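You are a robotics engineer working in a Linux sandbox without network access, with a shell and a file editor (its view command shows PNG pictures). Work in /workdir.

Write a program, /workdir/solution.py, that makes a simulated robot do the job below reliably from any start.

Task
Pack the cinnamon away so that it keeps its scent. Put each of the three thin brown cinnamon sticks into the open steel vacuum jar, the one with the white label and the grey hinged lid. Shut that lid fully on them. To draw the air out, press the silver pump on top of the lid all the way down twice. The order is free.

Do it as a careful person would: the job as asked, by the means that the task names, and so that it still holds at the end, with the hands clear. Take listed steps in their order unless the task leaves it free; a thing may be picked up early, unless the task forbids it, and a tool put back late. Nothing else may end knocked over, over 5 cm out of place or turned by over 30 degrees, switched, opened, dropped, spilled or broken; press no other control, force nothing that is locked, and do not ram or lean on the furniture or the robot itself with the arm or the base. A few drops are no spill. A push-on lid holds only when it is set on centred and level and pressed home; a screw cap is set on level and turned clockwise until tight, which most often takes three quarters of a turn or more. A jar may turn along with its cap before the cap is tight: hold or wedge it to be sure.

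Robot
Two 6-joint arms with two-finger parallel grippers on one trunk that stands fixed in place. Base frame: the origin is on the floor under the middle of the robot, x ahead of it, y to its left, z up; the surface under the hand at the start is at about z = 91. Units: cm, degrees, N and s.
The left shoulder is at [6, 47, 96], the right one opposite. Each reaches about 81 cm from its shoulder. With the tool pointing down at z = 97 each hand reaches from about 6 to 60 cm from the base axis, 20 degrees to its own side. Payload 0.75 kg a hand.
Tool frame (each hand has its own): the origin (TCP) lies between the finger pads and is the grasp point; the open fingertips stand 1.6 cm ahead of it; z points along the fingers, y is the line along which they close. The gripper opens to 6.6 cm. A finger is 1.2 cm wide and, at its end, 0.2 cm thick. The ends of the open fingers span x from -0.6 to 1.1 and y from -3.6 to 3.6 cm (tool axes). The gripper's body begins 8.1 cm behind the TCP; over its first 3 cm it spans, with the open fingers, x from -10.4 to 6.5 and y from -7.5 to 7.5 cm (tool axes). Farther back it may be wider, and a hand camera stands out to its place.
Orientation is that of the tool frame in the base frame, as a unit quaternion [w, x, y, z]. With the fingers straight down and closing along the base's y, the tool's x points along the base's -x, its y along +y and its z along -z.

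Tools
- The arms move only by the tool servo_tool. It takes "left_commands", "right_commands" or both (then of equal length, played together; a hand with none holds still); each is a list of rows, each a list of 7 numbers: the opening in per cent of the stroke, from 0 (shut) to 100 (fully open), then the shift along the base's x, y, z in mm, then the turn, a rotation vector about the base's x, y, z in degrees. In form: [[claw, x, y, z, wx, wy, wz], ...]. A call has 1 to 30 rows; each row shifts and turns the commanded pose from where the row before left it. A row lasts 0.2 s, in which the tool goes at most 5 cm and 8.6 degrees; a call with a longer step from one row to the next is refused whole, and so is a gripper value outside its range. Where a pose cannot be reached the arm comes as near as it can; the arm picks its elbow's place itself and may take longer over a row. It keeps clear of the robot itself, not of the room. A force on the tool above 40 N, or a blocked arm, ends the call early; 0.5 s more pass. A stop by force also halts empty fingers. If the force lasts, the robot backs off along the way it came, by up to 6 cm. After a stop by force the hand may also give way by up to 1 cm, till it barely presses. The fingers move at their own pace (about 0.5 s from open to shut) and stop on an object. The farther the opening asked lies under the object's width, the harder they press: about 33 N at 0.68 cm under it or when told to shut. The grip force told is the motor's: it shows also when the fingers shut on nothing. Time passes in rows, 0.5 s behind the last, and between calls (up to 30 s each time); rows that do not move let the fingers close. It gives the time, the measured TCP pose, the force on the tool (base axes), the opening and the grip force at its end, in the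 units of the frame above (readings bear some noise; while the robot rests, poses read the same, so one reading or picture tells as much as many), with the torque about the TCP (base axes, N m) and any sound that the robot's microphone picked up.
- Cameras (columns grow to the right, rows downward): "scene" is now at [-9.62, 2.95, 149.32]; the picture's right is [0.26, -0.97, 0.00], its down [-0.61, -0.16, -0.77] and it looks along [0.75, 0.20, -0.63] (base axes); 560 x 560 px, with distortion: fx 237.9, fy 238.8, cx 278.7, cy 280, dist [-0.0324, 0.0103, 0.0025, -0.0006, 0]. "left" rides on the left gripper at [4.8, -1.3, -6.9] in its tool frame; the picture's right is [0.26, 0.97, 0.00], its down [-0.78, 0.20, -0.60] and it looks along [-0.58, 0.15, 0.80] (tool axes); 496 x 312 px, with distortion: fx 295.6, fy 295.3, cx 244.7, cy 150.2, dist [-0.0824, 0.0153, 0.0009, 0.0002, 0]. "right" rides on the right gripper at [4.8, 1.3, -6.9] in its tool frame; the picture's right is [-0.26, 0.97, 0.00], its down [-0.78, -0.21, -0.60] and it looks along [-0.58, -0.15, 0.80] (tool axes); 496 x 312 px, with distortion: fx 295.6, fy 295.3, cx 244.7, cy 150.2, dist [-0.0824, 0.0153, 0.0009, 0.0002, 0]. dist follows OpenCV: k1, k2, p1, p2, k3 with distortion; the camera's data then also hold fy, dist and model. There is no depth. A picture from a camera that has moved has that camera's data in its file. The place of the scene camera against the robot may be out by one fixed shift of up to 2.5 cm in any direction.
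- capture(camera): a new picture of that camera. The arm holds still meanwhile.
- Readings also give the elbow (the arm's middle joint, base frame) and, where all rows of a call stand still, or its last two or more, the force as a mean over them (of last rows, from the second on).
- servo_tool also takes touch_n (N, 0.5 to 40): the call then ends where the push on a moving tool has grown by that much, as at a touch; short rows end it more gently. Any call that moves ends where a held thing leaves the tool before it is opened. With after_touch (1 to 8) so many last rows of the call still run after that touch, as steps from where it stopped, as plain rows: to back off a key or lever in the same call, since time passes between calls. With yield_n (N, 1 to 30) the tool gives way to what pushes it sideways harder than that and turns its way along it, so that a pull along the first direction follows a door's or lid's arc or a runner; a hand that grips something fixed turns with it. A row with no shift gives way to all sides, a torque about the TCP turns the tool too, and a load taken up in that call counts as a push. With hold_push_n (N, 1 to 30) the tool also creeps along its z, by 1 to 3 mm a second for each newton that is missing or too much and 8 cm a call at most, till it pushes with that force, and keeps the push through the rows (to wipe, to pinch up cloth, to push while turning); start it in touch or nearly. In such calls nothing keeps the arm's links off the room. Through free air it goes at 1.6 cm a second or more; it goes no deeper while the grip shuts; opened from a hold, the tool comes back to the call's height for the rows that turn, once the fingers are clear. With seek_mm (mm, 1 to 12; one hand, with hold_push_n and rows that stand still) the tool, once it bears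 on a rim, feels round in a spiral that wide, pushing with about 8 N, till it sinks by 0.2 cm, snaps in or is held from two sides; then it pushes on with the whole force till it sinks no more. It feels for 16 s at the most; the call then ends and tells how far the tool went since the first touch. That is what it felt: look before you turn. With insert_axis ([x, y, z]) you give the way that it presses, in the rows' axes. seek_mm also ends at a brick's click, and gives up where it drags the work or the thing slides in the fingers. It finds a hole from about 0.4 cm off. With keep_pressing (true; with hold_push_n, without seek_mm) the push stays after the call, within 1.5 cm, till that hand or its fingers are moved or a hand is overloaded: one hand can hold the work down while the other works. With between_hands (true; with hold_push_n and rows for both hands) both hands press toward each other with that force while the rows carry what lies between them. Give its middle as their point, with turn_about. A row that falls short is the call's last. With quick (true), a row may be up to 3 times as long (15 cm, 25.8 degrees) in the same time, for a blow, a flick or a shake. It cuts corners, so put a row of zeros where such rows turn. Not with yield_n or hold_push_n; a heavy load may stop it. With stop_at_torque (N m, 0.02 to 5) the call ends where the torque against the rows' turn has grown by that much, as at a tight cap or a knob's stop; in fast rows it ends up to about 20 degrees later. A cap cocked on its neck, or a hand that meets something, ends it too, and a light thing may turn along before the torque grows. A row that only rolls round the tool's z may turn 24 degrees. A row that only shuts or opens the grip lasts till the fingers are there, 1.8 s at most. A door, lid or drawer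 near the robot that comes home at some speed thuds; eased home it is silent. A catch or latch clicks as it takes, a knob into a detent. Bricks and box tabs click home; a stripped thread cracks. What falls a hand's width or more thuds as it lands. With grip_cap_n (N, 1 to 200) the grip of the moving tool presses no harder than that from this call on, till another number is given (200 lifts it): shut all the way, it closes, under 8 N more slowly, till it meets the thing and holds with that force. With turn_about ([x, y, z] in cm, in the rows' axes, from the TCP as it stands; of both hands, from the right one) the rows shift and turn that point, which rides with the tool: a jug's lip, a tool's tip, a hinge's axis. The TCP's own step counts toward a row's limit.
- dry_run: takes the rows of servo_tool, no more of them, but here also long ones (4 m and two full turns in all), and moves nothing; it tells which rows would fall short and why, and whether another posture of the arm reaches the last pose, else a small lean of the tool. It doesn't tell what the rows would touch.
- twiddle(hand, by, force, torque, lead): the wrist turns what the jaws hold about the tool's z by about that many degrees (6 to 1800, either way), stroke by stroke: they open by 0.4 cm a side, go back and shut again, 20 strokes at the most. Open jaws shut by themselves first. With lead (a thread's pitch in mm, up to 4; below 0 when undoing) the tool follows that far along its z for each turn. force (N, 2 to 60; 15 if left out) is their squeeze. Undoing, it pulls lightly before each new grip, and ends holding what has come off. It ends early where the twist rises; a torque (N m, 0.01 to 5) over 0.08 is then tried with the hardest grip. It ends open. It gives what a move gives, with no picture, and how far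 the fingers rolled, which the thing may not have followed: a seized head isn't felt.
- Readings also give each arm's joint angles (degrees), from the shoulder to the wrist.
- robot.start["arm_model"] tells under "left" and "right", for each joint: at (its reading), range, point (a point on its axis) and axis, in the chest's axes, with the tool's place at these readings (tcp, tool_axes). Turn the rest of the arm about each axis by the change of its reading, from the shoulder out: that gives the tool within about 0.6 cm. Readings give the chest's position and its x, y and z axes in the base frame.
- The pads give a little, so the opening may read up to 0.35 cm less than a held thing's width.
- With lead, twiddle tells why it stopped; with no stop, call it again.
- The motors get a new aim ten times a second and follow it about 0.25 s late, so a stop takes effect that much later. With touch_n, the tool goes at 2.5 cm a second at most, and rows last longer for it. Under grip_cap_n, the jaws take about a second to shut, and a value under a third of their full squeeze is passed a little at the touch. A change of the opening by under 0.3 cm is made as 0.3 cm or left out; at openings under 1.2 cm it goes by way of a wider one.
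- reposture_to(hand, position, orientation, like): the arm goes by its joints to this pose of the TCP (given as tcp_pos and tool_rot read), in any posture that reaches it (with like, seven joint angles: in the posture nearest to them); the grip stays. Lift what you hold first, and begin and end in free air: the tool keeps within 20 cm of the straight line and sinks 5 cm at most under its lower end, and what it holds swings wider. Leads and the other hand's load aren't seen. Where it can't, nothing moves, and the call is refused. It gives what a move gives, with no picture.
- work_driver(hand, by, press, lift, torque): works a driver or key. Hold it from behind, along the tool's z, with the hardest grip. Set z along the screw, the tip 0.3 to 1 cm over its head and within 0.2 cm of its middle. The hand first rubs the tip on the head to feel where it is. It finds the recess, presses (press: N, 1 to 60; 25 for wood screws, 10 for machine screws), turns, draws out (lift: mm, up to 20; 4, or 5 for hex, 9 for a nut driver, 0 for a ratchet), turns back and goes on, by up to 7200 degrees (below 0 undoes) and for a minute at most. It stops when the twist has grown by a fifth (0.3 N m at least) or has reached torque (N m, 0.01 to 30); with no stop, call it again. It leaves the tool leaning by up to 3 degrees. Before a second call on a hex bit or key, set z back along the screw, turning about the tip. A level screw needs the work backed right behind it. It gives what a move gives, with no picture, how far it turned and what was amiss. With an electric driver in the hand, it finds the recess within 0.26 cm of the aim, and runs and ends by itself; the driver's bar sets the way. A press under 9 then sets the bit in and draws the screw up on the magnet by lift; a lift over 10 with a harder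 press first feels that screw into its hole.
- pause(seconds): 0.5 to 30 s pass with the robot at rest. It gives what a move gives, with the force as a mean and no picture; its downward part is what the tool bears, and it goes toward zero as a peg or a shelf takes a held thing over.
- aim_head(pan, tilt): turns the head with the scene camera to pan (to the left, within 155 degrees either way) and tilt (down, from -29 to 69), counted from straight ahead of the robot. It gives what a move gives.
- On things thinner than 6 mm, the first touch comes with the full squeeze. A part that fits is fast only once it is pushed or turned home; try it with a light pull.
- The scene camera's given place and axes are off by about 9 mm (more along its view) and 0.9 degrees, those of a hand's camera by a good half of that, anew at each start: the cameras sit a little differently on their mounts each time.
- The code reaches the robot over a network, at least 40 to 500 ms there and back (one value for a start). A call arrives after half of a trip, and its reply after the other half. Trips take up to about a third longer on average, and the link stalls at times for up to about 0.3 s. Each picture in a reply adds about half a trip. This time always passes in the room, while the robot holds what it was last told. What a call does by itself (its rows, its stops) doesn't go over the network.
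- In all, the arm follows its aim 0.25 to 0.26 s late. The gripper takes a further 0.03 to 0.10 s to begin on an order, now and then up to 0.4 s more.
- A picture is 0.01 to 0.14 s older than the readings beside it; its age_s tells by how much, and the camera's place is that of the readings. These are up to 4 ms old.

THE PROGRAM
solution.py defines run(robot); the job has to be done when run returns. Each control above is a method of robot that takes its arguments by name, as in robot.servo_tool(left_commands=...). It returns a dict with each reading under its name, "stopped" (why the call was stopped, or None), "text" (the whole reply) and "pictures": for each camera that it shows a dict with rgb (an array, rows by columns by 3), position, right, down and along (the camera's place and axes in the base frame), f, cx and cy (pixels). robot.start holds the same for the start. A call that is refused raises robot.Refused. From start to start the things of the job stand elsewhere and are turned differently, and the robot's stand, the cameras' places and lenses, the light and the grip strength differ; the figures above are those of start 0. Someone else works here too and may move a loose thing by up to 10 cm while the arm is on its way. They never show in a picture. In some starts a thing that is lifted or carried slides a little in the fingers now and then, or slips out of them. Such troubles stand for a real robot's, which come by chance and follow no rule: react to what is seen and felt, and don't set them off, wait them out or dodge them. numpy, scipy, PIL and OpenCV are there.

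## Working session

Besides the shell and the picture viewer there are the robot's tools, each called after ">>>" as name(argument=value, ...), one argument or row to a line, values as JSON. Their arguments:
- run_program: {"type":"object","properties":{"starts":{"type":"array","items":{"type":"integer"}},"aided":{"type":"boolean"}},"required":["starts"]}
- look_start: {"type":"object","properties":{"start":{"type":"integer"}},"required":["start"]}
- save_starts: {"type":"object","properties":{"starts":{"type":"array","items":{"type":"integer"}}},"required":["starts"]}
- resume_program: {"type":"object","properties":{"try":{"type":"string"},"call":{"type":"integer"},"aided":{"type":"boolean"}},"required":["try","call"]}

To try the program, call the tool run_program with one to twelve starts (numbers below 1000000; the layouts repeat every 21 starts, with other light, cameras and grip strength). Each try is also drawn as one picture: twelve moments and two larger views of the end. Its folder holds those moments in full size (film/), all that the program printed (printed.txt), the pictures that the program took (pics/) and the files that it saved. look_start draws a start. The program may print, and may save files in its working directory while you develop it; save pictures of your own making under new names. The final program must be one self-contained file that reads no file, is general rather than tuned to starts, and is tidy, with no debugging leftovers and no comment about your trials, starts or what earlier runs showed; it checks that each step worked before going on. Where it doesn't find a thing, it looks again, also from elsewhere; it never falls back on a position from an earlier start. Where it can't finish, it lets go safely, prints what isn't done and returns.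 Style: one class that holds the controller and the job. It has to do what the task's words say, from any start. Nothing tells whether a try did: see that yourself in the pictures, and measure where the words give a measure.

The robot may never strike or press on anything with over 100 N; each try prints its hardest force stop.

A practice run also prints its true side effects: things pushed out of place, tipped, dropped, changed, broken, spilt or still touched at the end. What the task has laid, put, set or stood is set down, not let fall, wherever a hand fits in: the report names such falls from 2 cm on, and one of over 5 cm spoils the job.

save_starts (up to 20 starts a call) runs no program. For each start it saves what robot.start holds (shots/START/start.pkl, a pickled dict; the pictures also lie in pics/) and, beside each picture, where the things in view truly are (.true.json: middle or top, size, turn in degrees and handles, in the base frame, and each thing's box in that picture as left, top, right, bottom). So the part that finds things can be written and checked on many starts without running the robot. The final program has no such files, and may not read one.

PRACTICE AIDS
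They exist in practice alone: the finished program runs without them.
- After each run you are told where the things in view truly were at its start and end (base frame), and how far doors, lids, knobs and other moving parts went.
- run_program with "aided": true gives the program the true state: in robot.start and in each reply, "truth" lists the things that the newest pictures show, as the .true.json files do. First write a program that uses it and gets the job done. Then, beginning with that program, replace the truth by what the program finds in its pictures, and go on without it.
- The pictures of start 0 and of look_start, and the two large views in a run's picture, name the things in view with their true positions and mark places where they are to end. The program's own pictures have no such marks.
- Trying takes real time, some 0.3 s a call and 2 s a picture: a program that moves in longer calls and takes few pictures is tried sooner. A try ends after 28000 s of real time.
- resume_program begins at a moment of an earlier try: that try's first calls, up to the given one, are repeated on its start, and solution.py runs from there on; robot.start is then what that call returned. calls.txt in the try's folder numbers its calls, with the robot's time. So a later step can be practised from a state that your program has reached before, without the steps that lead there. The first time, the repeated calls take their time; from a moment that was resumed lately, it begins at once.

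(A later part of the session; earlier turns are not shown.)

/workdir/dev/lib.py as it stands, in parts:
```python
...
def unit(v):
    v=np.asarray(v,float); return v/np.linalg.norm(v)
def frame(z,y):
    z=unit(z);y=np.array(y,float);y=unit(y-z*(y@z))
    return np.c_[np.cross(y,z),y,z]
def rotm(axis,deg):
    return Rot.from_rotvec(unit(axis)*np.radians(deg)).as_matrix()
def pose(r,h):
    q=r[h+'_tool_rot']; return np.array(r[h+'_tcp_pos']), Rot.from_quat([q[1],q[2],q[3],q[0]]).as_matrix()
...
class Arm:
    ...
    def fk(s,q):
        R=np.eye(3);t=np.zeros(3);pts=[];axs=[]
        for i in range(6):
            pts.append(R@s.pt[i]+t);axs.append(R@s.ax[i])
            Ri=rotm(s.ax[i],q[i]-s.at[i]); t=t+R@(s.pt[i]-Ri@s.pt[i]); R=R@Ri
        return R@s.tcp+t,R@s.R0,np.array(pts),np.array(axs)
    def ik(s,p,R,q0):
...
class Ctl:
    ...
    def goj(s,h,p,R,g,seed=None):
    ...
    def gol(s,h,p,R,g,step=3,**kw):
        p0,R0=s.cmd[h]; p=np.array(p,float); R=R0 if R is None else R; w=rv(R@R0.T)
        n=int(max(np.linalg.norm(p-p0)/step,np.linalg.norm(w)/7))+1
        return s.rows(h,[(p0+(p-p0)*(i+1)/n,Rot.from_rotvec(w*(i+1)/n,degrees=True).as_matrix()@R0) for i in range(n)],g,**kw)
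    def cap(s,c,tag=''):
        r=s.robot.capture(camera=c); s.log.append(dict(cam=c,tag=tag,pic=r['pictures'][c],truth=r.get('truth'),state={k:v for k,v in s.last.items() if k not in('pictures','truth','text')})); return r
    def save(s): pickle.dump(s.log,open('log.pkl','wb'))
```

View /workdir/dev/m.png

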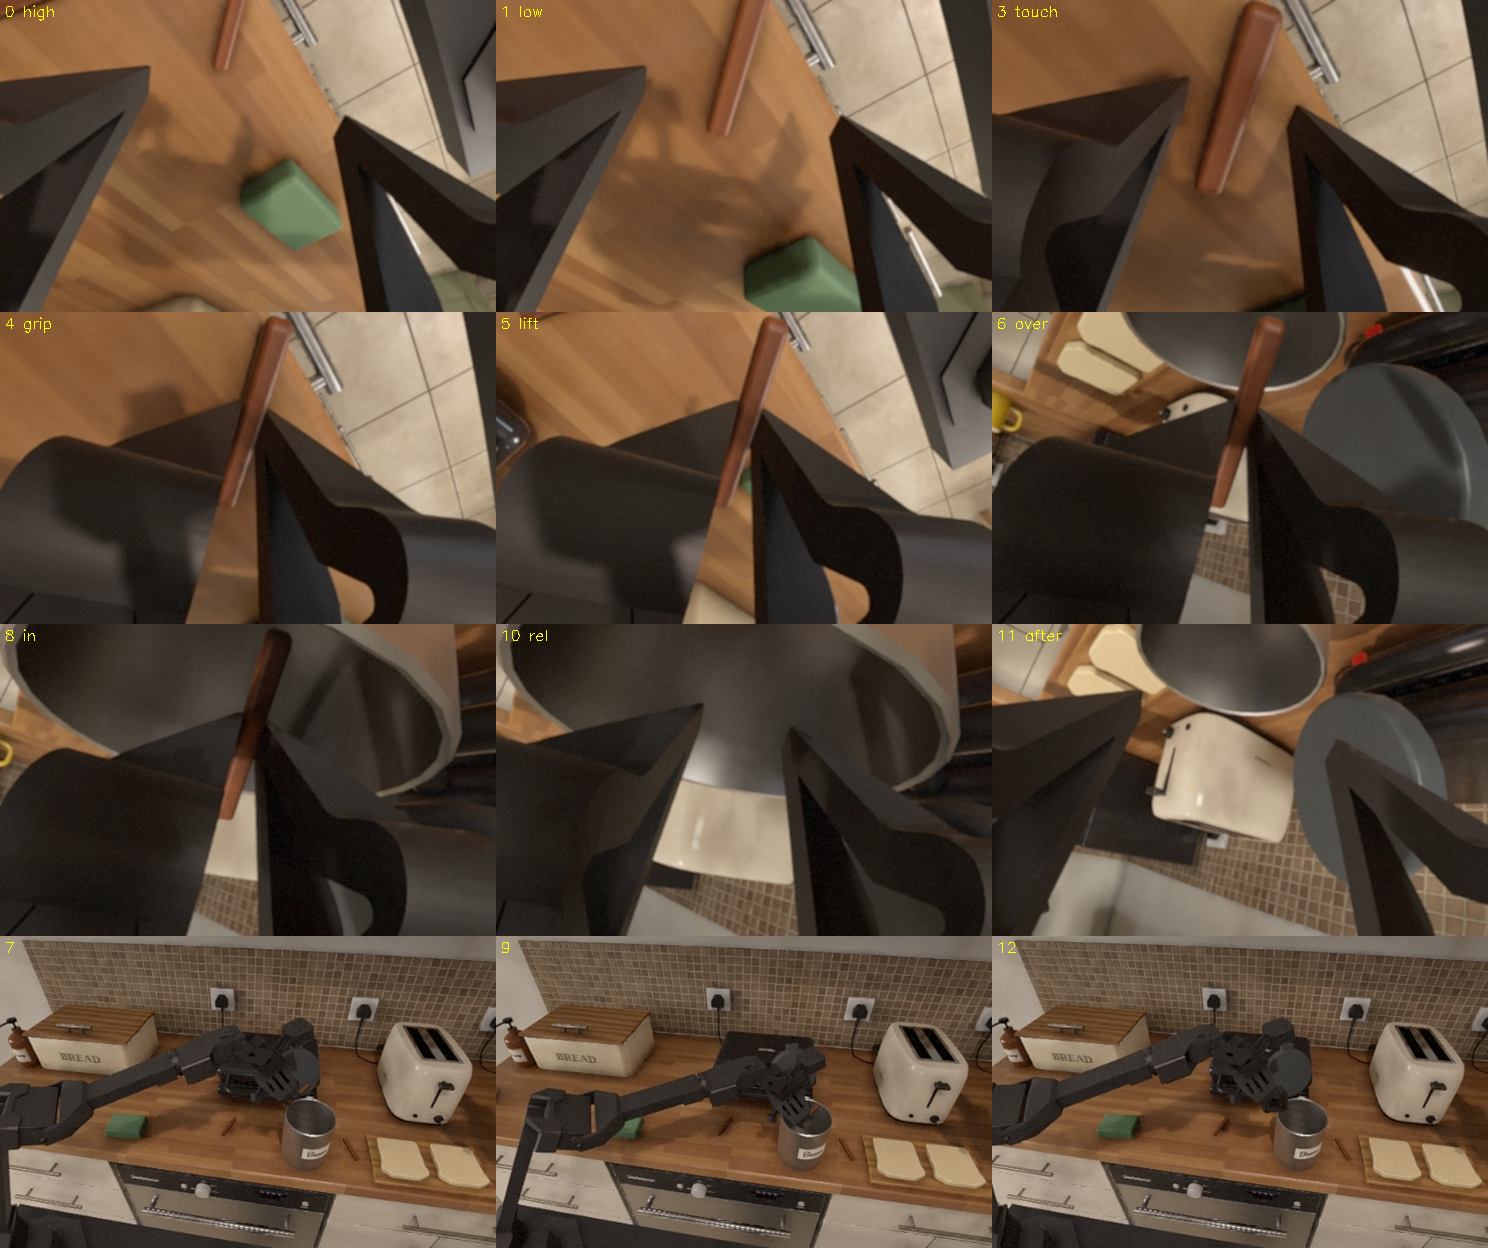

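```bash
cd /workdir
cat > dev/e4.py <<'E'
def find(tr,name): return [t for t in tr if t['name']==name]
def tilted(az,tilt,roll=0):
    a=np.radians(az);t=np.radians(tilt)
    z=np.array([np.cos(a)*np.sin(t),np.sin(a)*np.sin(t),-np.cos(t)])
    return rotm(z,roll)@frame(z,[-np.sin(a),np.cos(a),0])
def run(robot):
    c=Ctl(robot); tr=robot.start['truth']
    jar=np.array(find(tr,'vacuum jar')[0]['centre']); lid=find(tr,'vacuum jar lid')[0]
    piv=np.array(lid['pivot']); e=unit((piv-jar)*[1,1,0]); Z=np.array([0,0,1.])
    def lp(a,u,n):
        a=np.radians(a); return piv+u*(-e*np.cos(a)+Z*np.sin(a))+n*(e*np.sin(a)+Z*np.cos(a))
    def st(tag):
        r=c.cap('scene',tag); t=r['truth']
        print('   ',tag,[(x['name'][-4:],x['centre'],x.get('now'),x.get('yaw'),x.get('tilt')) for x in t if 'jar' in x['name'] or 'air' in x['name']])
    R=tilted(-62,55); tip=R@[0.25,0,1.6]
    c.goj('left',lp(110,17,5)-tip,R,0); st('pre')
    c.gol('left',lp(110,11,5)-tip,R,0); st('behind')
    for a in (115,105,95,85,75,60,45,30,15):
        c.gol('left',lp(a,11,2.6)-tip,R,0); st(str(a))
    c.cap('left')
    for i in range(2):
        r=c.gol('left',lp(0,11,0)-tip,R,0,step=.5,touch_n=8); c.cmd['left']=pose(r,'left'); st('touch'); print('tip',c.cmd['left'][0]+tip,[l for l in r['text'].split('\n') if 'right' not in l and 'left_' not in l and 'chest' not in l])
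    for i in range(5):
        r=c.gol('left',c.cmd['left'][0]-[0,0,.5],R,0); st('push'); print([l for l in r['text'].split('\n') if 'right' not in l and 'left_' not in l and 'chest' not in l][3:])
    c.gol('left',lp(0,11,12)-tip,R,100); st('up'); c.cap('left')
    c.goj('left',[30,35,115],tilted(0,0),100); st('away')
    R=tilted(51,25); tip=R@[0.25,0,1.6]
    c.goj('right',lp(0,6.1,16)-tip-[3,3,0],R,100); c.cap('right')
    c.gol('right',lp(0,6.1,8)-tip,R,100); c.cap('right')
    c.gol('right',lp(0,6.1,7)-tip,R,0); c.cap('right')
    for i in range(14):
        r=c.gol('right',c.cmd['right'][0]-[0,0,.5],R,0); st('pump'); print([l for l in r['text'].split('\n') if 'right' not in l and 'left' not in l and 'chest' not in l][2:])
        if r['stopped']: break
    c.cap('right')
    c.cmd['right']=pose(r,'right')
    r=c.gol('right',lp(0,6.1,10)-tip,R,0); st('up'); print(r['text'][-300:])
    c.save()
E
cat dev/lib.py dev/e4.py > solution.py
```

```text
(no output)
```

>>> run_program(
  starts=[2],
  aided=true,
)

```text
start 2: the program ran to its end; ended at 56 s after 78 calls; force stops 0; side effects: none; picture: runs/006_start2/film.png
truly, at the start (base frame, cm): cinnamon stick middle [43.1, 13.0, 91.4], turned -110.0 degrees; vacuum jar middle [38.0, -7.3, 97.5], turned -65.0 degrees; cinnamon stick middle [32.8, 22.4, 91.4], turned 130.0 degrees; cinnamon stick middle [40.5, -19.1, 91.4], turned -68.0 degrees; vacuum jar lid middle [46.3, -3.5, 109.6], turned to 110.0 degrees (shut 0.0, open 110.0); bread slice middle [38.3, -43.5, 92.9]; sponge middle [38.0, 40.0, 92.5]; bread board middle [38.5, -37.0, 91.6], turned 90.0 degrees; bread slice middle [38.3, -30.5, 92.9]; toaster browning dial middle [51.2, -43.0, 94.8], turned to 100.0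 degrees (shut 0.0, open 250.0); toaster cancel button middle [51.5, -37.0, 94.8], slid to -0.0 (shut 0.0, open 0.2); toaster lever middle [62.1, -40.0, 103.6], slid to -0.0 (shut 0.0, open 7.6); toaster middle [65.2, -40.0, 100.5], turned -90.0 degrees; plate drawer middle [50.3, -46.1, 76.6], slid to 0.0 (shut 0.0, open 39.0)
truly, at the end (base frame, cm): cinnamon stick middle [43.1, 13.0, 91.4], turned -110.0 degrees; vacuum jar middle [39.2, -6.8, 97.5], turned -73.0 degrees; cinnamon stick middle [32.8, 22.4, 91.4], turned 130.0 degrees; cinnamon stick middle [40.5, -19.1, 91.4], turned -68.0 degrees; vacuum jar lid middle [39.1, -6.9, 105.0], turned to -0.0 degrees (shut 0.0, open 110.0); vacuum jar pump middle [39.2, -6.8, 108.6], slid to -0.0 (shut 0.0, open 2.0); air release button middle [39.0, -11.1, 106.3], slid to -0.0 (shut 0.0, open 0.3); sponge middle [38.0, 40.0, 92.5]; bread slice middle [38.3, -30.5, 92.9]; sandwich press plate middle [64.3, 4.0, 100.3], turned to -0.0 degrees (shut 0.0, open 100.0); dishwasher start button middle [32.2, -9.4, 77.1], slid to -0.0 (shut 0.0, open 0.2); sandwich press middle [66.6, 4.0, 94.4], turned -90.0 degrees; bread board middle [38.5, -37.0, 91.6], turned 90.0 degrees; toaster cancel button middle [51.5, -37.0, 94.8], slid to -0.0 (shut 0.0, open 0.2); dishwasher power button middle [32.2, 24.1, 77.1], slid to -0.0 (shut 0.0, open 0.2); bread slice middle [38.3, -43.5, 92.9]
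truly, parts that move: vacuum jar lid turns from 0 (shut) to 110 (open) degrees: 110 at the start, 0 to 110 on the way, -0 at the end; toaster browning dial turns from 0 (shut) to 250 (open) degrees: 100 at the start, 100 to 100 on the way, 100 at the end; toaster cancel button slides from 0 (shut) to 2 (open) mm: -0 at the start, -0 to -0 on the way, -0 at the end; toaster lever slides from 0 (shut) to 76 (open) mm: -0 at the start, -0 to -0 on the way, -0 at the end; plate drawer slides from 0 (shut) to 390 (open) mm: 0 at the start, 0 to 0 on the way, 0 at the end; sandwich press plate turns from 0 (shut) to 100 (open) degrees: -0 at the start, -0 to -0 on the way, -0 at the end; dishwasher start button slides from 0 (shut) to 2 (open) mm: -0 at the start, -0 to -0 on the way, -0 at the end; dishwasher program dial turns from 0 (shut) to 240 (open) degrees: 0 at the start, 0 to 0 on the way, 0 at the end
 -0.0, None, None)]
[]
right to [ 37.7  -7.7 108.2] err [-0.08  0.2   0.24] [ 0.6 -0.2 -0.1] None [10.1, 13.9, 18.2] 0.0 47.9 []
    pump [(' jar', [39.2, -6.8, 97.5], None, -73.0, 0), (' lid', [39.1, -6.9, 105.0], -0.0, None, None), ('pump', [39.2, -6.8, 106.6], 2.0, None, None), ('tton', [39.0, -11.1, 106.3], -0.0, None, None)]
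[]
right to [ 37.7  -7.7 107.7] err [-0.11  0.2   0.69] [ 1.1 -0.4  0. ] None [8.4, 10.1, 19.8] 0.0 49.0 []
    pump [(' jar', [39.2, -6.8, 97.5], None, -73.0, 0), (' lid', [39.1, -6.9, 105.0], -0.0, None, None), ('pump', [39.2, -6.8, 106.6], 2.0, None, None), ('tton', [39.0, -11.1, 106.3], -0.0, None, None)]
[]
right to [ 37.7  -7.7 107.2] err [-0.12  0.19  1.19] [ 1.5 -0.8 -0.1] None [7.3, 10.2, 22.8] 0.0 50.1 []
    pump [(' jar', [39.2, -6.8, 97.5], None, -73.0, 0), (' lid', [39.1, -6.9, 105.0], -0.0, None, None), ('pump', [39.2, -6.8, 106.6], 2.0, None, None), ('tton', [39.0, -11.1, 106.3], -0.0, None, None)]
[]
right to [ 37.7  -7.7 106.7] err [-0.14  0.17  1.67] [ 2.  -1.2  0. ] None [6.8, 8.0, 24.2] 0.0 51.3 []
    pump [(' jar', [39.2, -6.8, 97.5], None, -73.0, 0), (' lid', [39.1, -6.9, 105.0], -0.0, None, None), ('pump', [39.2, -6.8, 106.6], 2.0, None, None), ('tton', [39.0, -11.1, 106.3], -0.0, None, None)]
[]
right to [ 37.7  -7.7 106.2] err [-0.16  0.17  2.15] [ 2.7 -1.6  0. ] None [6.8, 9.5, 28.1] 0.0 52.4 []
    pump [(' jar', [39.2, -6.8, 97.5], None, -73.0, 0), (' lid', [39.1, -6.9, 105.0], -0.0, None, None), ('pump', [39.2, -6.8, 106.6], 2.0, None, None), ('tton', [39.0, -11.1, 106.3], -0.0, None, None)]
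[]
right to [ 37.7  -7.7 105.7] err [-0.17  0.16  2.64] [ 3.1 -2.  -0. ] None [7.9, 10.7, 31.3] 0.0 53.5 []
    pump [(' jar', [39.2, -6.8, 97.5], None, -73.0, 0), (' lid', [39.1, -6.9, 105.0], -0.0, None, None), ('pump', [39.2, -6.8, 106.6], 2.0, None, None), ('tton', [39.0, -11.1, 106.3], -0.0, None, None)]
[]
right to [ 37.7  -7.7 115.7] err [-0.14  0.04 -3.06] [-3.2  2.4  0.2] None [-14.1, -16.1, -12.9] 0.0 55.3 []
    up [(' jar', [39.2, -6.8, 97.5], None, -73.0, 0), (' lid', [39.1, -6.9, 105.0], -0.0, None, None), ('pump', [39.2, -6.8, 108.6], -0.0, None, None), ('tton', [39.0, -11.1, 106.3], -0.0, None, None)]
rce: 26.1
right_joint angles: [51.4, 16.8, 0.0, 57.2, -0.2, 84.9, 0.2]
right_elbow: [14.98, -35.79, 123.02]
right joints allow a turn about the tool's z of: [170.0, -170.0]
chest position: [-0.0, 0.01, 96.02]
chest axes: [[1.0, 0.0, 0.0], [0.0, 1.0, 0.0], [0.0, 0.0, 1.0]]
head pan, tilt: [9.5, 36.6]
```

```bash
cd /workdir; grep -v '^\[\]' runs/006_start2/printed.txt | sed 's/, None//g' | cut -c1-230 | head -62
```

```text
NO IK [ 52.52251546   0.58084972 119.48718415]
    pre [(' jar', [38.0, -7.3, 97.5], -65.0, 0), (' lid', [46.3, -3.5, 109.6], 110.0)]
left to [ 50.7  -0.3 113.8] err [-0.01  0.08 -0.95] [0.7 0.9 0.5] None [-16.8, 15.0, -8.1] 0.0 4.5 []
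    behind [(' jar', [38.0, -7.3, 97.5], -65.0, 0), (' lid', [46.3, -3.5, 109.6], 110.0)]
left to [ 49.3  -0.9 114.1] err [ 0.54 -0.4  -1.67] [0.8 1.  0.2] None [14.1, -10.2, 8.3] 0.0 5.6 []
    115 [(' jar', [38.0, -7.3, 97.5], -65.0, 0), (' lid', [46.3, -3.5, 109.6], 109.9)]
left to [ 47.8  -1.6 115.2] err [ 1.11 -0.22 -2.4 ] [1.2 1.2 0.9] None [20.7, -15.8, 7.7] 0.0 6.9 []
    105 [(' jar', [38.0, -7.4, 97.5], -66.0, 0), (' lid', [45.6, -3.9, 109.9], 103.0)]
left to [ 46.2  -2.3 116. ] err [ 1.31 -0.19 -2.24] [1.1 0.8 1. ] None [21.1, -17.3, 9.4] 0.0 8.1 []
    95 [(' jar', [37.8, -7.4, 97.5], -65.0, 0), (' lid', [44.6, -4.3, 110.2], 94.2)]
left to [ 44.4  -3.1 116.4] err [ 0.78 -0.51 -2.31] [1.4 1.2 0.4] None [18.8, -18.7, 10.8] 0.0 9.2 []
    85 [(' jar', [37.7, -7.5, 97.5], -64.0, 0), (' lid', [43.2, -4.8, 110.4], 81.9)]
left to [ 42.6  -3.9 116.5] err [ 0.66 -0.61 -2.62] [1.7 1.6 0.2] None [18.8, -19.8, 10.2] 0.0 10.3 []
    75 [(' jar', [37.7, -7.5, 97.5], -64.0, 0), (' lid', [42.0, -5.3, 110.3], 69.6)]
left to [ 40.   -5.1 116. ] err [ 0.65 -0.69 -2.7 ] [1.9 1.4 0.2] None [16.1, -21.4, 9.0] 0.0 11.5 []
    60 [(' jar', [37.7, -7.5, 97.5], -64.0, 0), (' lid', [40.6, -6.0, 109.7], 54.1)]
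left to [ 37.5  -6.2 114.8] err [ 0.44 -0.65 -2.56] [2.  1.4 0.3] None [14.2, -21.2, 7.3] 0.0 12.6 []
    45 [(' jar', [37.7, -7.5, 97.5], -64.0, 0), (' lid', [39.1, -6.8, 108.5], 35.8)]
left to [ 35.5  -7.2 113. ] err [ 0.39 -0.7  -2.58] [2.1 1.3 0.2] None [12.0, -21.7, 5.6] 0.0 13.7 []
    30 [(' jar', [37.7, -7.5, 97.5], -64.0, 0), (' lid', [38.1, -7.3, 106.8], 16.7), ('pump', [39.1, -6.8, 110.2], -0.0), ('tton', [39.0, -11.3, 108.4], -0.0)]
left to [ 33.9  -7.9 110.6] err [ 0.35 -0.59 -2.47] [2.  1.2 0.3] None [10.8, -20.4, 3.9] 0.0 14.9 ['heard: thud']
    15 [(' jar', [37.7, -7.5, 97.5], -64.0, 0), (' lid', [37.6, -7.5, 105.0], -0.0), ('pump', [37.7, -7.5, 108.6], -0.0), ('tton', [38.1, -11.7, 106.3], -0.0)]
left to [ 32.9  -8.3 105.2] err [0.57 0.01 2.75] [0.1 0.3 0.2] stopped in row 7 (left hand): the force on the tool changed by as much as was asked; the commanded pose now lies on the row's line, as far along as the tool got [-5.3,
    touch [(' jar', [37.7, -7.5, 97.5], -64.0, 0), (' lid', [37.6, -7.5, 105.0], -0.0), ('pump', [37.7, -7.5, 108.6], -0.0), ('tton', [38.1, -11.7, 106.3], -0.0)]
tip [ 34.05799029  -9.34061984 106.84748969] ['t: 17.4', "left joints allow a turn about the tool's z of: [180.0, -170.0]", 'head pan, tilt: [9.5, 36.6]', "stopped in row 7 (left hand): the force on the tool changed by as much as 
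left to [ 32.9  -8.3 105.2] err [0.62 0.01 2.74] [0.1 0.1 0.1] stopped in row 3 (left hand): the force on the tool changed by as much as was asked; the commanded pose now lies on the row's line, as far along as the tool got [-2.2,
    touch [(' jar', [37.7, -7.5, 97.5], -64.0, 0), (' lid', [37.6, -7.5, 105.0], -0.0), ('pump', [37.7, -7.5, 108.6], -0.0), ('tton', [38.1, -11.7, 106.3], -0.0)]
tip [ 34.10799029  -9.34061984 106.83748969] ['t: 19.0', "left joints allow a turn about the tool's z of: [180.0, -170.0]", 'head pan, tilt: [9.5, 36.6]', "stopped in row 3 (left hand): the force on the tool changed by as much as 
left to [ 33.6  -8.3 107.5] err [0.   0.02 0.5 ] [0.1 0.1 0.2] None [1.6, -3.0, 4.4] 0.0 20.1 []
    push [(' jar', [37.7, -7.5, 97.5], -64.0, 0), (' lid', [37.6, -7.5, 105.0], -0.0), ('pump', [37.7, -7.5, 108.6], -0.0), ('tton', [38.1, -11.7, 106.3], -0.0)]
left to [ 33.6  -8.3 107. ] err [ 0.05 -0.13  1.02] [-0.6 -0.4  0.1] None [5.1, -13.1, 9.8] 0.0 21.2 []
    push [(' jar', [37.7, -7.5, 97.5], -64.0, 0), (' lid', [37.6, -7.5, 105.0], -0.0), ('pump', [37.7, -7.5, 108.6], -0.0), ('tton', [38.1, -11.7, 106.3], -0.0)]
left to [ 33.6  -8.3 106.5] err [ 0.07 -0.18  1.51] [-1.1 -0.7  0.1] None [7.4, -15.0, 13.1] 0.0 22.3 []
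    push [(' jar', [37.7, -7.5, 97.5], -64.0, 0), (' lid', [37.6, -7.5, 105.0], -0.0), ('pump', [37.7, -7.5, 108.6], -0.0), ('tton', [38.1, -11.7, 106.3], -0.0)]
left to [ 33.6  -8.3 106. ] err [ 0.07 -0.17  2.  ] [-1.6 -0.9  0. ] None [6.2, -14.5, 15.3] 0.0 23.4 []
    push [(' jar', [37.7, -7.5, 97.5], -64.0, 0), (' lid', [37.6, -7.5, 105.0], -0.0), ('pump', [37.7, -7.5, 108.6], -0.0), ('tton', [38.1, -11.7, 106.3], -0.0)]
left to [ 33.6  -8.3 105.5] err [ 0.09 -0.08  2.49] [-2.2 -1.1 -0.1] None [5.7, -14.8, 16.4] 0.0 24.6 []
    push [(' jar', [37.7, -7.5, 97.5], -64.0, 0), (' lid', [37.6, -7.5, 105.0], -0.0), ('pump', [37.7, -7.5, 108.6], -0.0), ('tton', [38.1, -11.7, 106.3], -0.0)]
left to [ 32.9  -8.3 117.2] err [0.25 0.25 0.54] [-0.  -0.1  0.2] None [-8.4, 18.1, -9.9] 6.6 26.3 []
    up [(' jar', [39.2, -6.8, 97.5], -73.0, 0), (' lid', [39.1, -6.9, 105.2], 1.9), ('pump', [39.4, -6.8, 108.8], -0.0), ('tton', [39.0, -11.1, 106.6], -0.0)]
left to [ 30.  35. 115.] err [0.63 0.04 0.81] [ 0.3  0.2 -0.5] None [12.5, -6.0, 8.4] 6.6 30.7 []
    away [(' jar', [39.2, -6.8, 97.5], -73.0, 0), (' lid', [39.1, -6.9, 105.2], 1.9), ('pump', [39.4, -6.8, 108.8], -0.0), ('tton', [39.0, -11.1, 106.6], -0.0)]
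right to [ 34.7 -10.7 121.7] err [-0.04 -0.24 -0.31] [-0.6  0.4 -0.1] None [-12.1, -17.2, -17.5] 6.6 34.4 []
right to [ 37.7  -7.7 113.7] err [-0.14 -0.02  0.3 ] [ 0.2 -0.2 -0.1] None [1.3, 3.7, 8.8] 6.6 36.1 []
right to [ 37.7  -7.7 112.7] err [ 0.06  0.21 -0.7 ] [-0.4  0.4 -0.1] None [8.4, 10.7, 10.7] 0.0 37.8 []
right to [ 37.7  -7.7 112.2] err [ 0.07  0.24 -0.78] [-0.6  0.4 -0.1] None [10.3, 11.1, 10.5] 0.0 38.9 []
    pump [(' jar', [39.2, -6.8, 97.5], -73.0, 0), (' lid', [39.1, -6.9, 105.2], 1.9), ('pump', [39.4, -6.8, 108.8], -0.0), ('tton', [39.0, -11.1, 106.6], -0.0)]
right to [ 37.7  -7.7 111.7] err [ 0.07  0.28 -1.11] [-0.8  0.7  0. ] None [11.4, 13.6, 11.1] 0.0 40.0 []
    pump [(' jar', [39.2, -6.8, 97.5], -73.0, 0), (' lid', [39.1, -6.9, 105.1], 0.1), ('pump', [39.2, -6.8, 108.6], -0.0), ('tton', [39.0, -11.1, 106.3], -0.0)]
right to [ 37.7  -7.7 111.2] err [ 0.11  0.29 -1.16] [-0.9  0.8 -0.2] None [12.1, 15.9, 13.1] 0.0 41.1 []
    pump [(' jar', [39.2, -6.8, 97.5], -73.0, 0), (' lid', [39.1, -6.9, 105.0], -0.0), ('pump', [39.2, -6.8, 108.1], 0.5), ('tton', [39.0, -11.1, 106.3], -0.0)]
right to [ 37.7  -7.7 110.7] err [ 0.12  0.3  -1.07] [-0.7  0.7 -0.1] None [11.6, 15.3, 14.1] 0.0 42.3 []
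    pump [(' jar', [39.2, -6.8, 97.5], -73.0, 0), (' lid', [39.1, -6.9, 105.0], -0.0), ('pump', [39.2, -6.8, 107.7], 0.91), ('tton', [39.0, -11.1, 106.3], -0.0)]
right to [ 37.7  -7.7 110.2] err [ 0.09  0.32 -0.89] [-0.5  0.5 -0.1] None [11.1, 15.7, 14.0] 0.0 43.4 []
    pump [(' jar', [39.2, -6.8, 97.5], -73.0, 0), (' lid', [39.1, -6.9, 105.0], -0.0), ('pump', [39.2, -6.8, 107.4], 1.24), ('tton', [39.0, -11.1, 106.3], -0.0)]
right to [ 37.7  -7.7 109.7] err [ 0.09  0.3  -0.72] [-0.3  0.4 -0. ] None [11.5, 15.3, 13.7] 0.0 44.5 []
    pump [(' jar', [39.2, -6.8, 97.5], -73.0, 0), (' lid', [39.1, -6.9, 105.0], -0.0), ('pump', [39.2, -6.8, 107.1], 1.55), ('tton', [39.0, -11.1, 106.3], -0.0)]
right to [ 37.7  -7.7 109.2] err [ 0.02  0.27 -0.53] [-0.1  0.1 -0.1] None [11.6, 15.5, 14.1] 0.0 45.7 []
    pump [(' jar', [39.2, -6.8, 97.5], -73.0, 0), (' lid', [39.1, -6.9, 105.0], -0.0), ('pump', [39.2, -6.8, 106.7], 1.87), ('tton', [39.0, -11.1, 106.3], -0.0)]
right to [ 37.7  -7.7 108.7] err [ 0.01  0.26 -0.2 ] [ 0.2 -0.1 -0.1] None [9.7, 12.4, 12.5] 0.0 46.8 []
    pump [(' jar', [39.2, -6.8, 97.5], -73.0, 0), (' lid', [39.1, -6.9, 105.0], -0.0), ('pump', [39.2, -6.8, 106.6], 2.0), ('tton', [39.0, -11.1, 106.3], -0.0)]
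right to [ 37.7  -7.7 108.2] err [-0.08  0.2   0.24] [ 0.6 -0.2 -0.1] None [10.1, 13.9, 18.2] 0.0 47.9 []
```

```bash
cd /workdir
cat > dev/e5.py <<'E'
def tilted(az,tilt,roll=0):
    a=np.radians(az);t=np.radians(tilt)
    z=np.array([np.cos(a)*np.sin(t),np.sin(a)*np.sin(t),-np.cos(t)])
    return rotm(z,roll)@frame(z,[-np.sin(a),np.cos(a),0])
def run(robot):
    import io,contextlib
    with contextlib.redirect_stdout(io.StringIO()): run2(robot)
def run2(robot):
    c=Ctl(robot); rng=np.random.default_rng(0); D=[]
    def rec(h,tag):
        r=c.last; p,R=c.cmd[h]
        D.append(dict(h=h,tag=tag,cmd=c.cmd[h],qc=c.arm[h].ik(p,R,c.q[h]),q=c.q[h].copy(),pose=pose(r,h),F=r[h+'_wrist_force'],T=r[h+'_torque'],t=r['t'],fk=c.arm[h].fk(c.q[h])[:2],stop=[l for l in r['text'].split('\n') if 'reach' in l or 'stop' in l]))
    h='left'
    for p,R in (([30,25,108],tilted(-40,10)),([26,-2,118],tilted(-65,45))):
        p=np.array(p,float)
        c.goj(h,p,R,100); rec(h,'j')
        for i in range(2): c.gol(h,p,R,100); rec(h,'still')
        c.last=robot.pause(seconds=3); rec(h,'pause')
        for d in ([0,0,3],[0,0,0],[0,0,0],[0,0,-3],[0,0,0],[0,0,0]):
            p=p+d; c.gol(h,p,R,100); rec(h,str(d))
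        for d in [[0,0,.4]]*6+[[0,0,-.4]]*6+[[-.3,.4,0]]*6+[[.3,-.4,0]]*6+[[.4,.3,0]]*3+[[-.4,-.3,0]]*3:
            p=p+d; c.gol(h,p,R,100); rec(h,str(d))
    pickle.dump(D,open('D.pkl','wb'))
E
cat dev/lib.py dev/e5.py > solution.py
```

```text
(no output)
```

>>> run_program(
  starts=[5],
)

```text
start 5: the program ran to its end; ended at 90 s after 80 calls; force stops 0; side effects: none; picture: runs/007_start5/film.png
truly, at the start (base frame, cm): cinnamon stick middle [50.2, 24.2, 91.4], turned 131.0 degrees; vacuum jar middle [40.9, 0.9, 97.5], turned 178.0 degrees; cinnamon stick middle [40.0, 17.6, 91.4], turned 54.0 degrees; cinnamon stick middle [43.2, -9.7, 91.4], turned -61.0 degrees; vacuum jar lid middle [40.6, -8.2, 109.6], turned to 110.0 degrees (shut 0.0, open 110.0); vacuum jar pump middle [40.6, -11.5, 108.3], slid to -0.0 (shut 0.0, open 2.0); sponge middle [43.0, 45.0, 92.5]; bread slice middle [43.3, -38.5, 92.9]; bread board middle [43.5, -32.0, 91.6], turned 90.0 degrees; bread slice middle [43.3, -25.5, 92.9]; toaster browning dial middle [56.2, -38.0, 94.8], turned to 100.0 degrees (shut 0.0, open 250.0); toaster lever middle [67.1, -35.0, 103.6], slid to -0.0 (shut 0.0, open 7.6); dishwasher power button middle [37.2, 29.1, 77.1], slid to -0.0 (shut 0.0, open 0.2)
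truly, at the end (base frame, cm): cinnamon stick middle [50.2, 24.2, 91.4], turned 131.0 degrees; vacuum jar middle [40.9, 0.9, 97.5], turned 178.0 degrees; cinnamon stick middle [40.0, 17.6, 91.4], turned 54.0 degrees; cinnamon stick middle [43.2, -9.7, 91.4], turned -61.0 degrees; vacuum jar lid middle [40.6, -8.2, 109.6], turned to 110.0 degrees (shut 0.0, open 110.0); vacuum jar pump middle [40.6, -11.5, 108.3], slid to -0.0 (shut 0.0, open 2.0); bread slice middle [43.3, -38.5, 92.9]; bread board middle [43.5, -32.0, 91.6], turned 90.0 degrees; bread slice middle [43.3, -25.5, 92.9]; toaster browning dial middle [56.2, -38.0, 94.8], turned to 100.0 degrees (shut 0.0, open 250.0); toaster lever middle [67.1, -35.0, 103.6], slid to -0.0 (shut 0.0, open 7.6)
truly, parts that move: vacuum jar lid turns from 0 (shut) to 110 (open) degrees: 110 at the start, 110 to 110 on the way, 110 at the end; vacuum jar pump slides from 0 (shut) to 20 (open) mm: -0 at the start, -0 to -0 on the way, -0 at the end; toaster browning dial turns from 0 (shut) to 250 (open) degrees: 100 at the start, 100 to 100 on the way, 100 at the end; toaster lever slides from 0 (shut) to 76 (open) mm: -0 at the start, -0 to -0 on the way, -0 at the end; dishwasher power button slides from 0 (shut) to 2 (open) mm: -0 at the start, -0 to -0 on the way, -0 at the end; dishwasher program dial turns from 0 (shut) to 240 (open) degrees: 0 at the start, 0 to 0 on the way, 0 at the end; sandwich press plate turns from 0 (shut) to 100 (open) degrees: -0 at the start, -0 to -0 on the way, -0 at the end
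```

```bash
cd /workdir; python3 -c "
import pickle,numpy as np,glob
np.set_printoptions(suppress=True,linewidth=200,formatter={'float':lambda x:'%6.2f'%x})
D=pickle.load(open(sorted(glob.glob('runs/*'))[-1]+'/D.pkl','rb'))
pq=D[0]['q']
for d in D:
    print('%-16s'%d['tag'],d['pose'][0]-d['cmd'][0],'qerr',(d['q']-d['qc'])[[0,1,2,4]],'dq',(d['q']-pq)[[0,1,2,4]],np.round(d['F']).astype(int),*d['stop']); pq=d['q']
print(max(np.linalg.norm(d['fk'][0]-d['pose'][0]) for d in D))
"
```

```text
j                [  0.03   0.21   0.49] qerr [ -0.30  -0.63  -0.14   0.13] dq [  0.00   0.00   0.00   0.00] [ 1 -1  8]
still            [ -0.04   0.09   0.41] qerr [ -0.10  -0.63  -0.14   0.03] dq [  0.20   0.00   0.00  -0.10] [1 0 5]
still            [ -0.05   0.09   0.39] qerr [ -0.10  -0.63  -0.04   0.03] dq [  0.00   0.00   0.10   0.00] [-1  1  5]
pause            [ -0.08   0.11   0.29] qerr [ -0.10  -0.63  -0.04   0.03] dq [  0.00   0.00   0.00   0.00] [-1  2  4]
[0, 0, 3]        [ -0.18   0.11  -0.26] qerr [  0.10  -0.52   1.09  -0.61] dq [  0.20   0.60  -5.10   5.10] [ -8  10 -11]
[0, 0, 0]        [ -0.19   0.10  -0.20] qerr [  0.10  -0.52   0.99  -0.51] dq [  0.00   0.00  -0.10   0.10] [ -9   8 -10]
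[0, 0, 0]        [ -0.18   0.09  -0.18] qerr [  0.10  -0.52   0.89  -0.51] dq [  0.00   0.00  -0.10   0.00] [ -8   9 -10]
[0, 0, -3]       [ -0.08  -0.12   0.08] qerr [  0.30  -0.03  -0.14   0.13] dq [  0.20   0.00   5.20  -5.10] [ 6 -4  8]
[0, 0, 0]        [ -0.12  -0.12  -0.01] qerr [  0.30  -0.03   0.06  -0.07] dq [  0.00   0.00   0.20  -0.20] [ 5 -4  7]
[0, 0, 0]        [ -0.13  -0.11  -0.04] qerr [  0.30  -0.03   0.16  -0.07] dq [  0.00   0.00   0.10   0.00] [ 6 -3  6]
[0, 0, 0.4]      [ -0.23  -0.03  -0.46] qerr [  0.30  -0.07   0.85  -0.33] dq [  0.00   0.00  -0.10   0.50] [ -6   6 -10]
[0, 0, 0.4]      [ -0.24  -0.01  -0.50] qerr [  0.30  -0.11   0.96  -0.40] dq [  0.00   0.00  -0.70   0.70] [ -6   6 -10]
[0, 0, 0.4]      [ -0.28   0.03  -0.52] qerr [  0.30  -0.16   1.08  -0.36] dq [  0.00   0.00  -0.70   0.80] [ -6   4 -10]
[0, 0, 0.4]      [ -0.25   0.01  -0.52] qerr [  0.30  -0.22   1.20  -0.63] dq [  0.00   0.00  -0.70   0.50] [ -7   5 -11]
[0, 0, 0.4]      [ -0.30   0.06  -0.45] qerr [  0.30  -0.30   1.14  -0.39] dq [  0.00   0.00  -0.90   1.00] [ -8   5 -10]
[0, 0, 0.4]      [ -0.28   0.05  -0.40] qerr [  0.30  -0.38   1.09  -0.46] dq [  0.00   0.00  -0.90   0.70] [ -7   6 -10]
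[0, 0, -0.4]     [ -0.21   0.00   0.03] qerr [  0.30  -0.30   0.24   0.01] dq [  0.00   0.00   0.00  -0.30] [ 2 -1  6]
[0, 0, -0.4]     [ -0.13  -0.10   0.19] qerr [  0.30  -0.22  -0.10   0.07] dq [  0.00   0.00   0.50  -0.70] [ 4 -3  8]
[0, 0, -0.4]     [ -0.09  -0.10   0.07] qerr [  0.30  -0.16   0.08  -0.06] dq [  0.00   0.00   1.00  -0.90] [ 4 -4  7]
[0, 0, -0.4]     [ -0.10  -0.10   0.12] qerr [  0.30  -0.11  -0.14   0.10] dq [  0.00   0.00   0.60  -0.60] [ 4 -5  7]
[0, 0, -0.4]     [ -0.11  -0.07   0.09] qerr [  0.20  -0.07  -0.05   0.17] dq [ -0.10   0.00   0.90  -0.70] [ 4 -6  7]
[0, 0, -0.4]     [ -0.05  -0.11   0.07] qerr [  0.20  -0.03  -0.14   0.03] dq [  0.00   0.00   0.70  -0.90] [ 5 -4  7]
[-0.3, 0.4, 0]   [  0.08  -0.19  -0.49] qerr [  0.18   0.89  -0.03  -0.00] dq [ -0.20   0.00   1.00   0.00] [ 9 -9  7]
[-0.3, 0.4, 0]   [  0.13  -0.30  -0.59] qerr [  0.26   1.21  -0.10  -0.15] dq [ -0.10  -0.60   0.80  -0.10] [ 10 -11   7]
[-0.3, 0.4, 0]   [  0.29  -0.36  -0.50] qerr [  0.26   1.33  -0.36  -0.21] dq [ -0.20  -0.80   0.60   0.00] [ 12 -11   7]
[-0.3, 0.4, 0]   [  0.18  -0.37  -0.50] qerr [  0.36   1.15  -0.10  -0.29] dq [ -0.10  -1.10   1.10   0.00] [ 11 -11   6]
[-0.3, 0.4, 0]   [  0.25  -0.36  -0.45] qerr [  0.26   1.17  -0.22  -0.38] dq [ -0.30  -0.90   0.70   0.00] [ 11 -11   6]
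[-0.3, 0.4, 0]   [  0.22  -0.35  -0.52] qerr [  0.38   1.09  -0.03  -0.49] dq [ -0.10  -1.00   1.00   0.00] [ 11 -10   6]
[0.3, -0.4, 0]   [ -0.08   0.08  -0.52] qerr [  0.06   0.17   0.88  -0.38] dq [ -0.10   0.00   0.10   0.00] [-2  2 -6]
[0.3, -0.4, 0]   [ -0.28   0.26  -0.20] qerr [  0.06  -0.75   1.00  -0.19] dq [  0.20   0.00  -0.70   0.10] [-8  9 -9]
[0.3, -0.4, 0]   [ -0.27   0.28  -0.15] qerr [ -0.04  -0.77   0.94  -0.11] dq [  0.10   0.90  -0.90   0.00] [-10   9  -8]
[0.3, -0.4, 0]   [ -0.32   0.26  -0.23] qerr [  0.06  -0.59   1.10  -0.15] dq [  0.30   1.10  -0.70  -0.10] [-9  9 -8]
[0.3, -0.4, 0]   [ -0.28   0.34  -0.26] qerr [ -0.12  -0.71   1.17  -0.20] dq [  0.00   0.80  -0.80  -0.10] [-9  8 -7]
[0.3, -0.4, 0]   [ -0.24   0.20  -0.34] qerr [ -0.00  -0.43   1.06  -0.27] dq [  0.30   1.20  -1.00  -0.10] [-9 10 -8]
[0.4, 0.3, 0]    [ -0.33   0.15  -0.25] qerr [  0.26  -0.51   1.03  -0.26] dq [ -0.70   0.10  -0.20   0.00] [-10   8  -9]
[0.4, 0.3, 0]    [ -0.38   0.21  -0.20] qerr [  0.32  -0.70   1.11  -0.25] dq [ -0.90   0.00  -0.10   0.00] [-9  7 -9]
[0.4, 0.3, 0]    [ -0.40   0.22  -0.17] qerr [  0.27  -0.81   1.12  -0.24] dq [ -1.00   0.10  -0.20   0.00] [-11   8  -9]
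[-0.4, -0.3, 0]  [ -0.31   0.17  -0.15] qerr [  0.12  -0.60   0.81  -0.25] dq [  0.80   0.00  -0.10   0.00] [-5  6 -6]
[-0.4, -0.3, 0]  [ -0.18   0.10  -0.13] qerr [  0.06  -0.41   0.62  -0.25] dq [  0.90   0.00   0.00   0.00] [1 0 2]
[-0.4, -0.3, 0]  [ -0.07   0.05  -0.12] qerr [ -0.00  -0.23   0.46  -0.27] dq [  0.90   0.00   0.00   0.00] [-1  2 -1]
j                [ -0.28   0.34  -0.96] qerr [  0.30  -0.64   2.29  -0.48] dq [ 26.30  19.70 -29.90 -23.50] [ -6  17 -12]
still            [ -0.36   0.19  -0.83] qerr [  0.50  -0.55   2.00  -0.59] dq [  0.20   0.10  -0.30  -0.10] [ -6  17 -10]
still            [ -0.36   0.17  -0.80] qerr [  0.50  -0.55   1.90  -0.59] dq [  0.00   0.00  -0.10   0.00] [ -6  15 -10]
pause            [ -0.34   0.10  -0.70] qerr [  0.50  -0.55   1.90  -0.59] dq [  0.00   0.00   0.00   0.00] [-4 12 -6]
[0, 0, 3]        [ -0.32  -0.03  -0.73] qerr [  0.60  -0.41   1.89  -0.91] dq [  0.10   2.20  -8.80   6.40] [ -7  18 -14]
[0, 0, 0]        [ -0.31  -0.03  -0.69] qerr [  0.50  -0.41   1.69  -0.81] dq [ -0.10   0.00  -0.20   0.10] [ -7  17 -15]
[0, 0, 0]        [ -0.27  -0.06  -0.66] qerr [  0.50  -0.31   1.59  -0.81] dq [  0.00   0.10  -0.10   0.00] [ -8  15 -13]
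[0, 0, -3]       [  0.16  -0.55  -1.77] qerr [  0.20   1.65   0.40  -0.09] dq [ -0.30  -0.10   7.60  -6.00] [  7 -20  10]
[0, 0, 0]        [  0.16  -0.54  -1.82] qerr [  0.20   1.65   0.50  -0.19] dq [  0.00   0.00   0.10  -0.10] [  7 -16   9]
[0, 0, 0]        [  0.16  -0.53  -1.82] qerr [  0.20   1.65   0.50  -0.19] dq [  0.00   0.00   0.00   0.00] [  6 -15   8]
[0, 0, 0.4]      [  0.13  -0.44  -2.16] qerr [  0.20   1.34   1.38  -0.44] dq [  0.00  -0.10  -0.20   0.60] [  0   4 -11]
[0, 0, 0.4]      [  0.11  -0.38  -2.06] qerr [  0.20   1.10   1.58  -0.61] dq [  0.00   0.00  -0.90   0.70] [ -2   5 -11]
[0, 0, 0.4]      [  0.09  -0.32  -1.55] qerr [  0.20   0.85   1.21  -0.49] dq [  0.00   0.00  -1.50   1.00] [ -3  11 -11]
[0, 0, 0.4]      [  0.06  -0.21  -1.47] qerr [  0.20   0.58   1.37  -0.49] dq [  0.00   0.00  -1.00   0.90] [ -4  11 -11]
[0, 0, 0.4]      [  0.03  -0.13  -0.80] qerr [  0.20   0.30   0.76  -0.29] dq [  0.00   0.00  -1.80   1.10] [ -6  16 -14]
[0, 0, 0.4]      [  0.00  -0.03  -0.57] qerr [  0.20   0.09   0.79  -0.21] dq [  0.00   0.10  -1.20   1.00] [ -8  17 -16]
[0, 0, -0.4]     [  0.00  -0.10  -0.18] qerr [  0.20   0.40  -0.24   0.31] dq [  0.00   0.00   0.20  -0.40] [ 3 -6 10]
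[0, 0, -0.4]     [  0.05  -0.24  -0.40] qerr [  0.20   0.68  -0.33   0.21] dq [  0.00   0.00   1.10  -1.00] [ 3 -8 10]
[0, 0, -0.4]     [  0.07  -0.32  -0.84] qerr [  0.20   0.95   0.01   0.11] dq [  0.00   0.00   1.50  -1.00] [  5 -12  11]
[0, 0, -0.4]     [  0.10  -0.43  -0.99] qerr [  0.20   1.10  -0.12   0.19] dq [  0.00  -0.10   1.00  -0.80] [  6 -12  10]
[0, 0, -0.4]     [  0.10  -0.51  -0.96] qerr [  0.20   1.34  -0.42   0.25] dq [  0.00   0.00   0.80  -0.80] [  6 -13  10]
[0, 0, -0.4]     [  0.12  -0.54  -1.35] qerr [  0.20   1.55  -0.20   0.21] dq [  0.00   0.00   1.30  -0.90] [  7 -16  11]
[-0.3, 0.4, 0]   [  0.29  -0.79  -1.89] qerr [  0.09   2.28  -0.36   0.24] dq [  0.10  -0.30   1.20  -0.30] [ 10 -20  11]
[-0.3, 0.4, 0]   [  0.30  -0.80  -1.92] qerr [  0.09   2.30  -0.29   0.13] dq [  0.20  -1.00   1.40  -0.40] [  9 -20  11]
[-0.3, 0.4, 0]   [  0.30  -0.76  -1.92] qerr [  0.17   2.20  -0.08   0.01] dq [  0.30  -1.10   1.50  -0.40] [  8 -20  11]
[-0.3, 0.4, 0]   [  0.27  -0.79  -1.71] qerr [  0.16   2.19  -0.33   0.16] dq [  0.20  -1.00   1.00  -0.10] [  8 -20  12]
[-0.3, 0.4, 0]   [  0.21  -0.71  -1.73] qerr [  0.23   1.97  -0.06   0.09] dq [  0.30  -1.20   1.50  -0.30] [  7 -19  10]
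[-0.3, 0.4, 0]   [  0.21  -0.67  -1.65] qerr [  0.20   1.93  -0.05   0.20] dq [  0.20  -1.00   1.20  -0.10] [  8 -19  11]
[0.3, -0.4, 0]   [ -0.10  -0.26  -1.65] qerr [  0.43   0.97   1.14  -0.01] dq [  0.00   0.00   0.00   0.00] [-3  5 -8]
[0.3, -0.4, 0]   [ -0.21   0.04  -0.75] qerr [  0.46  -0.01   1.07  -0.24] dq [ -0.20   0.00  -1.30   0.00] [ -6  15 -11]
[0.3, -0.4, 0]   [ -0.30   0.09  -0.43] qerr [  0.47  -0.30   1.02  -0.19] dq [ -0.20   0.70  -1.30   0.30] [ -7  16 -13]
[0.3, -0.4, 0]   [ -0.25   0.09  -0.40] qerr [  0.39  -0.20   0.81  -0.07] dq [ -0.30   1.10  -1.50   0.40] [ -7  18 -13]
[0.3, -0.4, 0]   [ -0.18   0.09  -0.39] qerr [  0.39  -0.12   0.74   0.04] dq [ -0.20   1.10  -1.40   0.40] [ -8  17 -13]
[0.3, -0.4, 0]   [ -0.26   0.04  -0.41] qerr [  0.40  -0.15   0.80  -0.09] dq [ -0.20   1.00  -1.30   0.20] [ -8  17 -13]
[0.4, 0.3, 0]    [ -0.11  -0.06  -0.41] qerr [  0.31   0.14   0.32   0.04] dq [ -0.80   0.00  -0.10   0.00] [-2  2  1]
[0.4, 0.3, 0]    [ -0.09  -0.20  -0.44] qerr [  0.33   0.41   0.06   0.16] dq [ -0.70   0.00   0.10   0.00] [ 1 -6  9]
[0.4, 0.3, 0]    [ -0.02  -0.31  -0.64] qerr [  0.35   0.66   0.02   0.06] dq [ -0.70   0.00   0.30  -0.20] [  4 -10   9]
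[-0.4, -0.3, 0]  [  0.09  -0.10  -0.65] qerr [  0.13   0.41   0.36  -0.04] dq [  0.50   0.00   0.00   0.00] [1 0 2]
[-0.4, -0.3, 0]  [ -0.02  -0.04  -0.64] qerr [  0.21   0.24   0.72  -0.16] dq [  0.80   0.10   0.00   0.00] [ -6  17 -12]
[-0.4, -0.3, 0]  [ -0.04   0.07  -0.46] qerr [  0.10  -0.05   0.80  -0.09] dq [  0.60   0.00  -0.30   0.20] [ -6  18 -12]
0.12032740381034684
```

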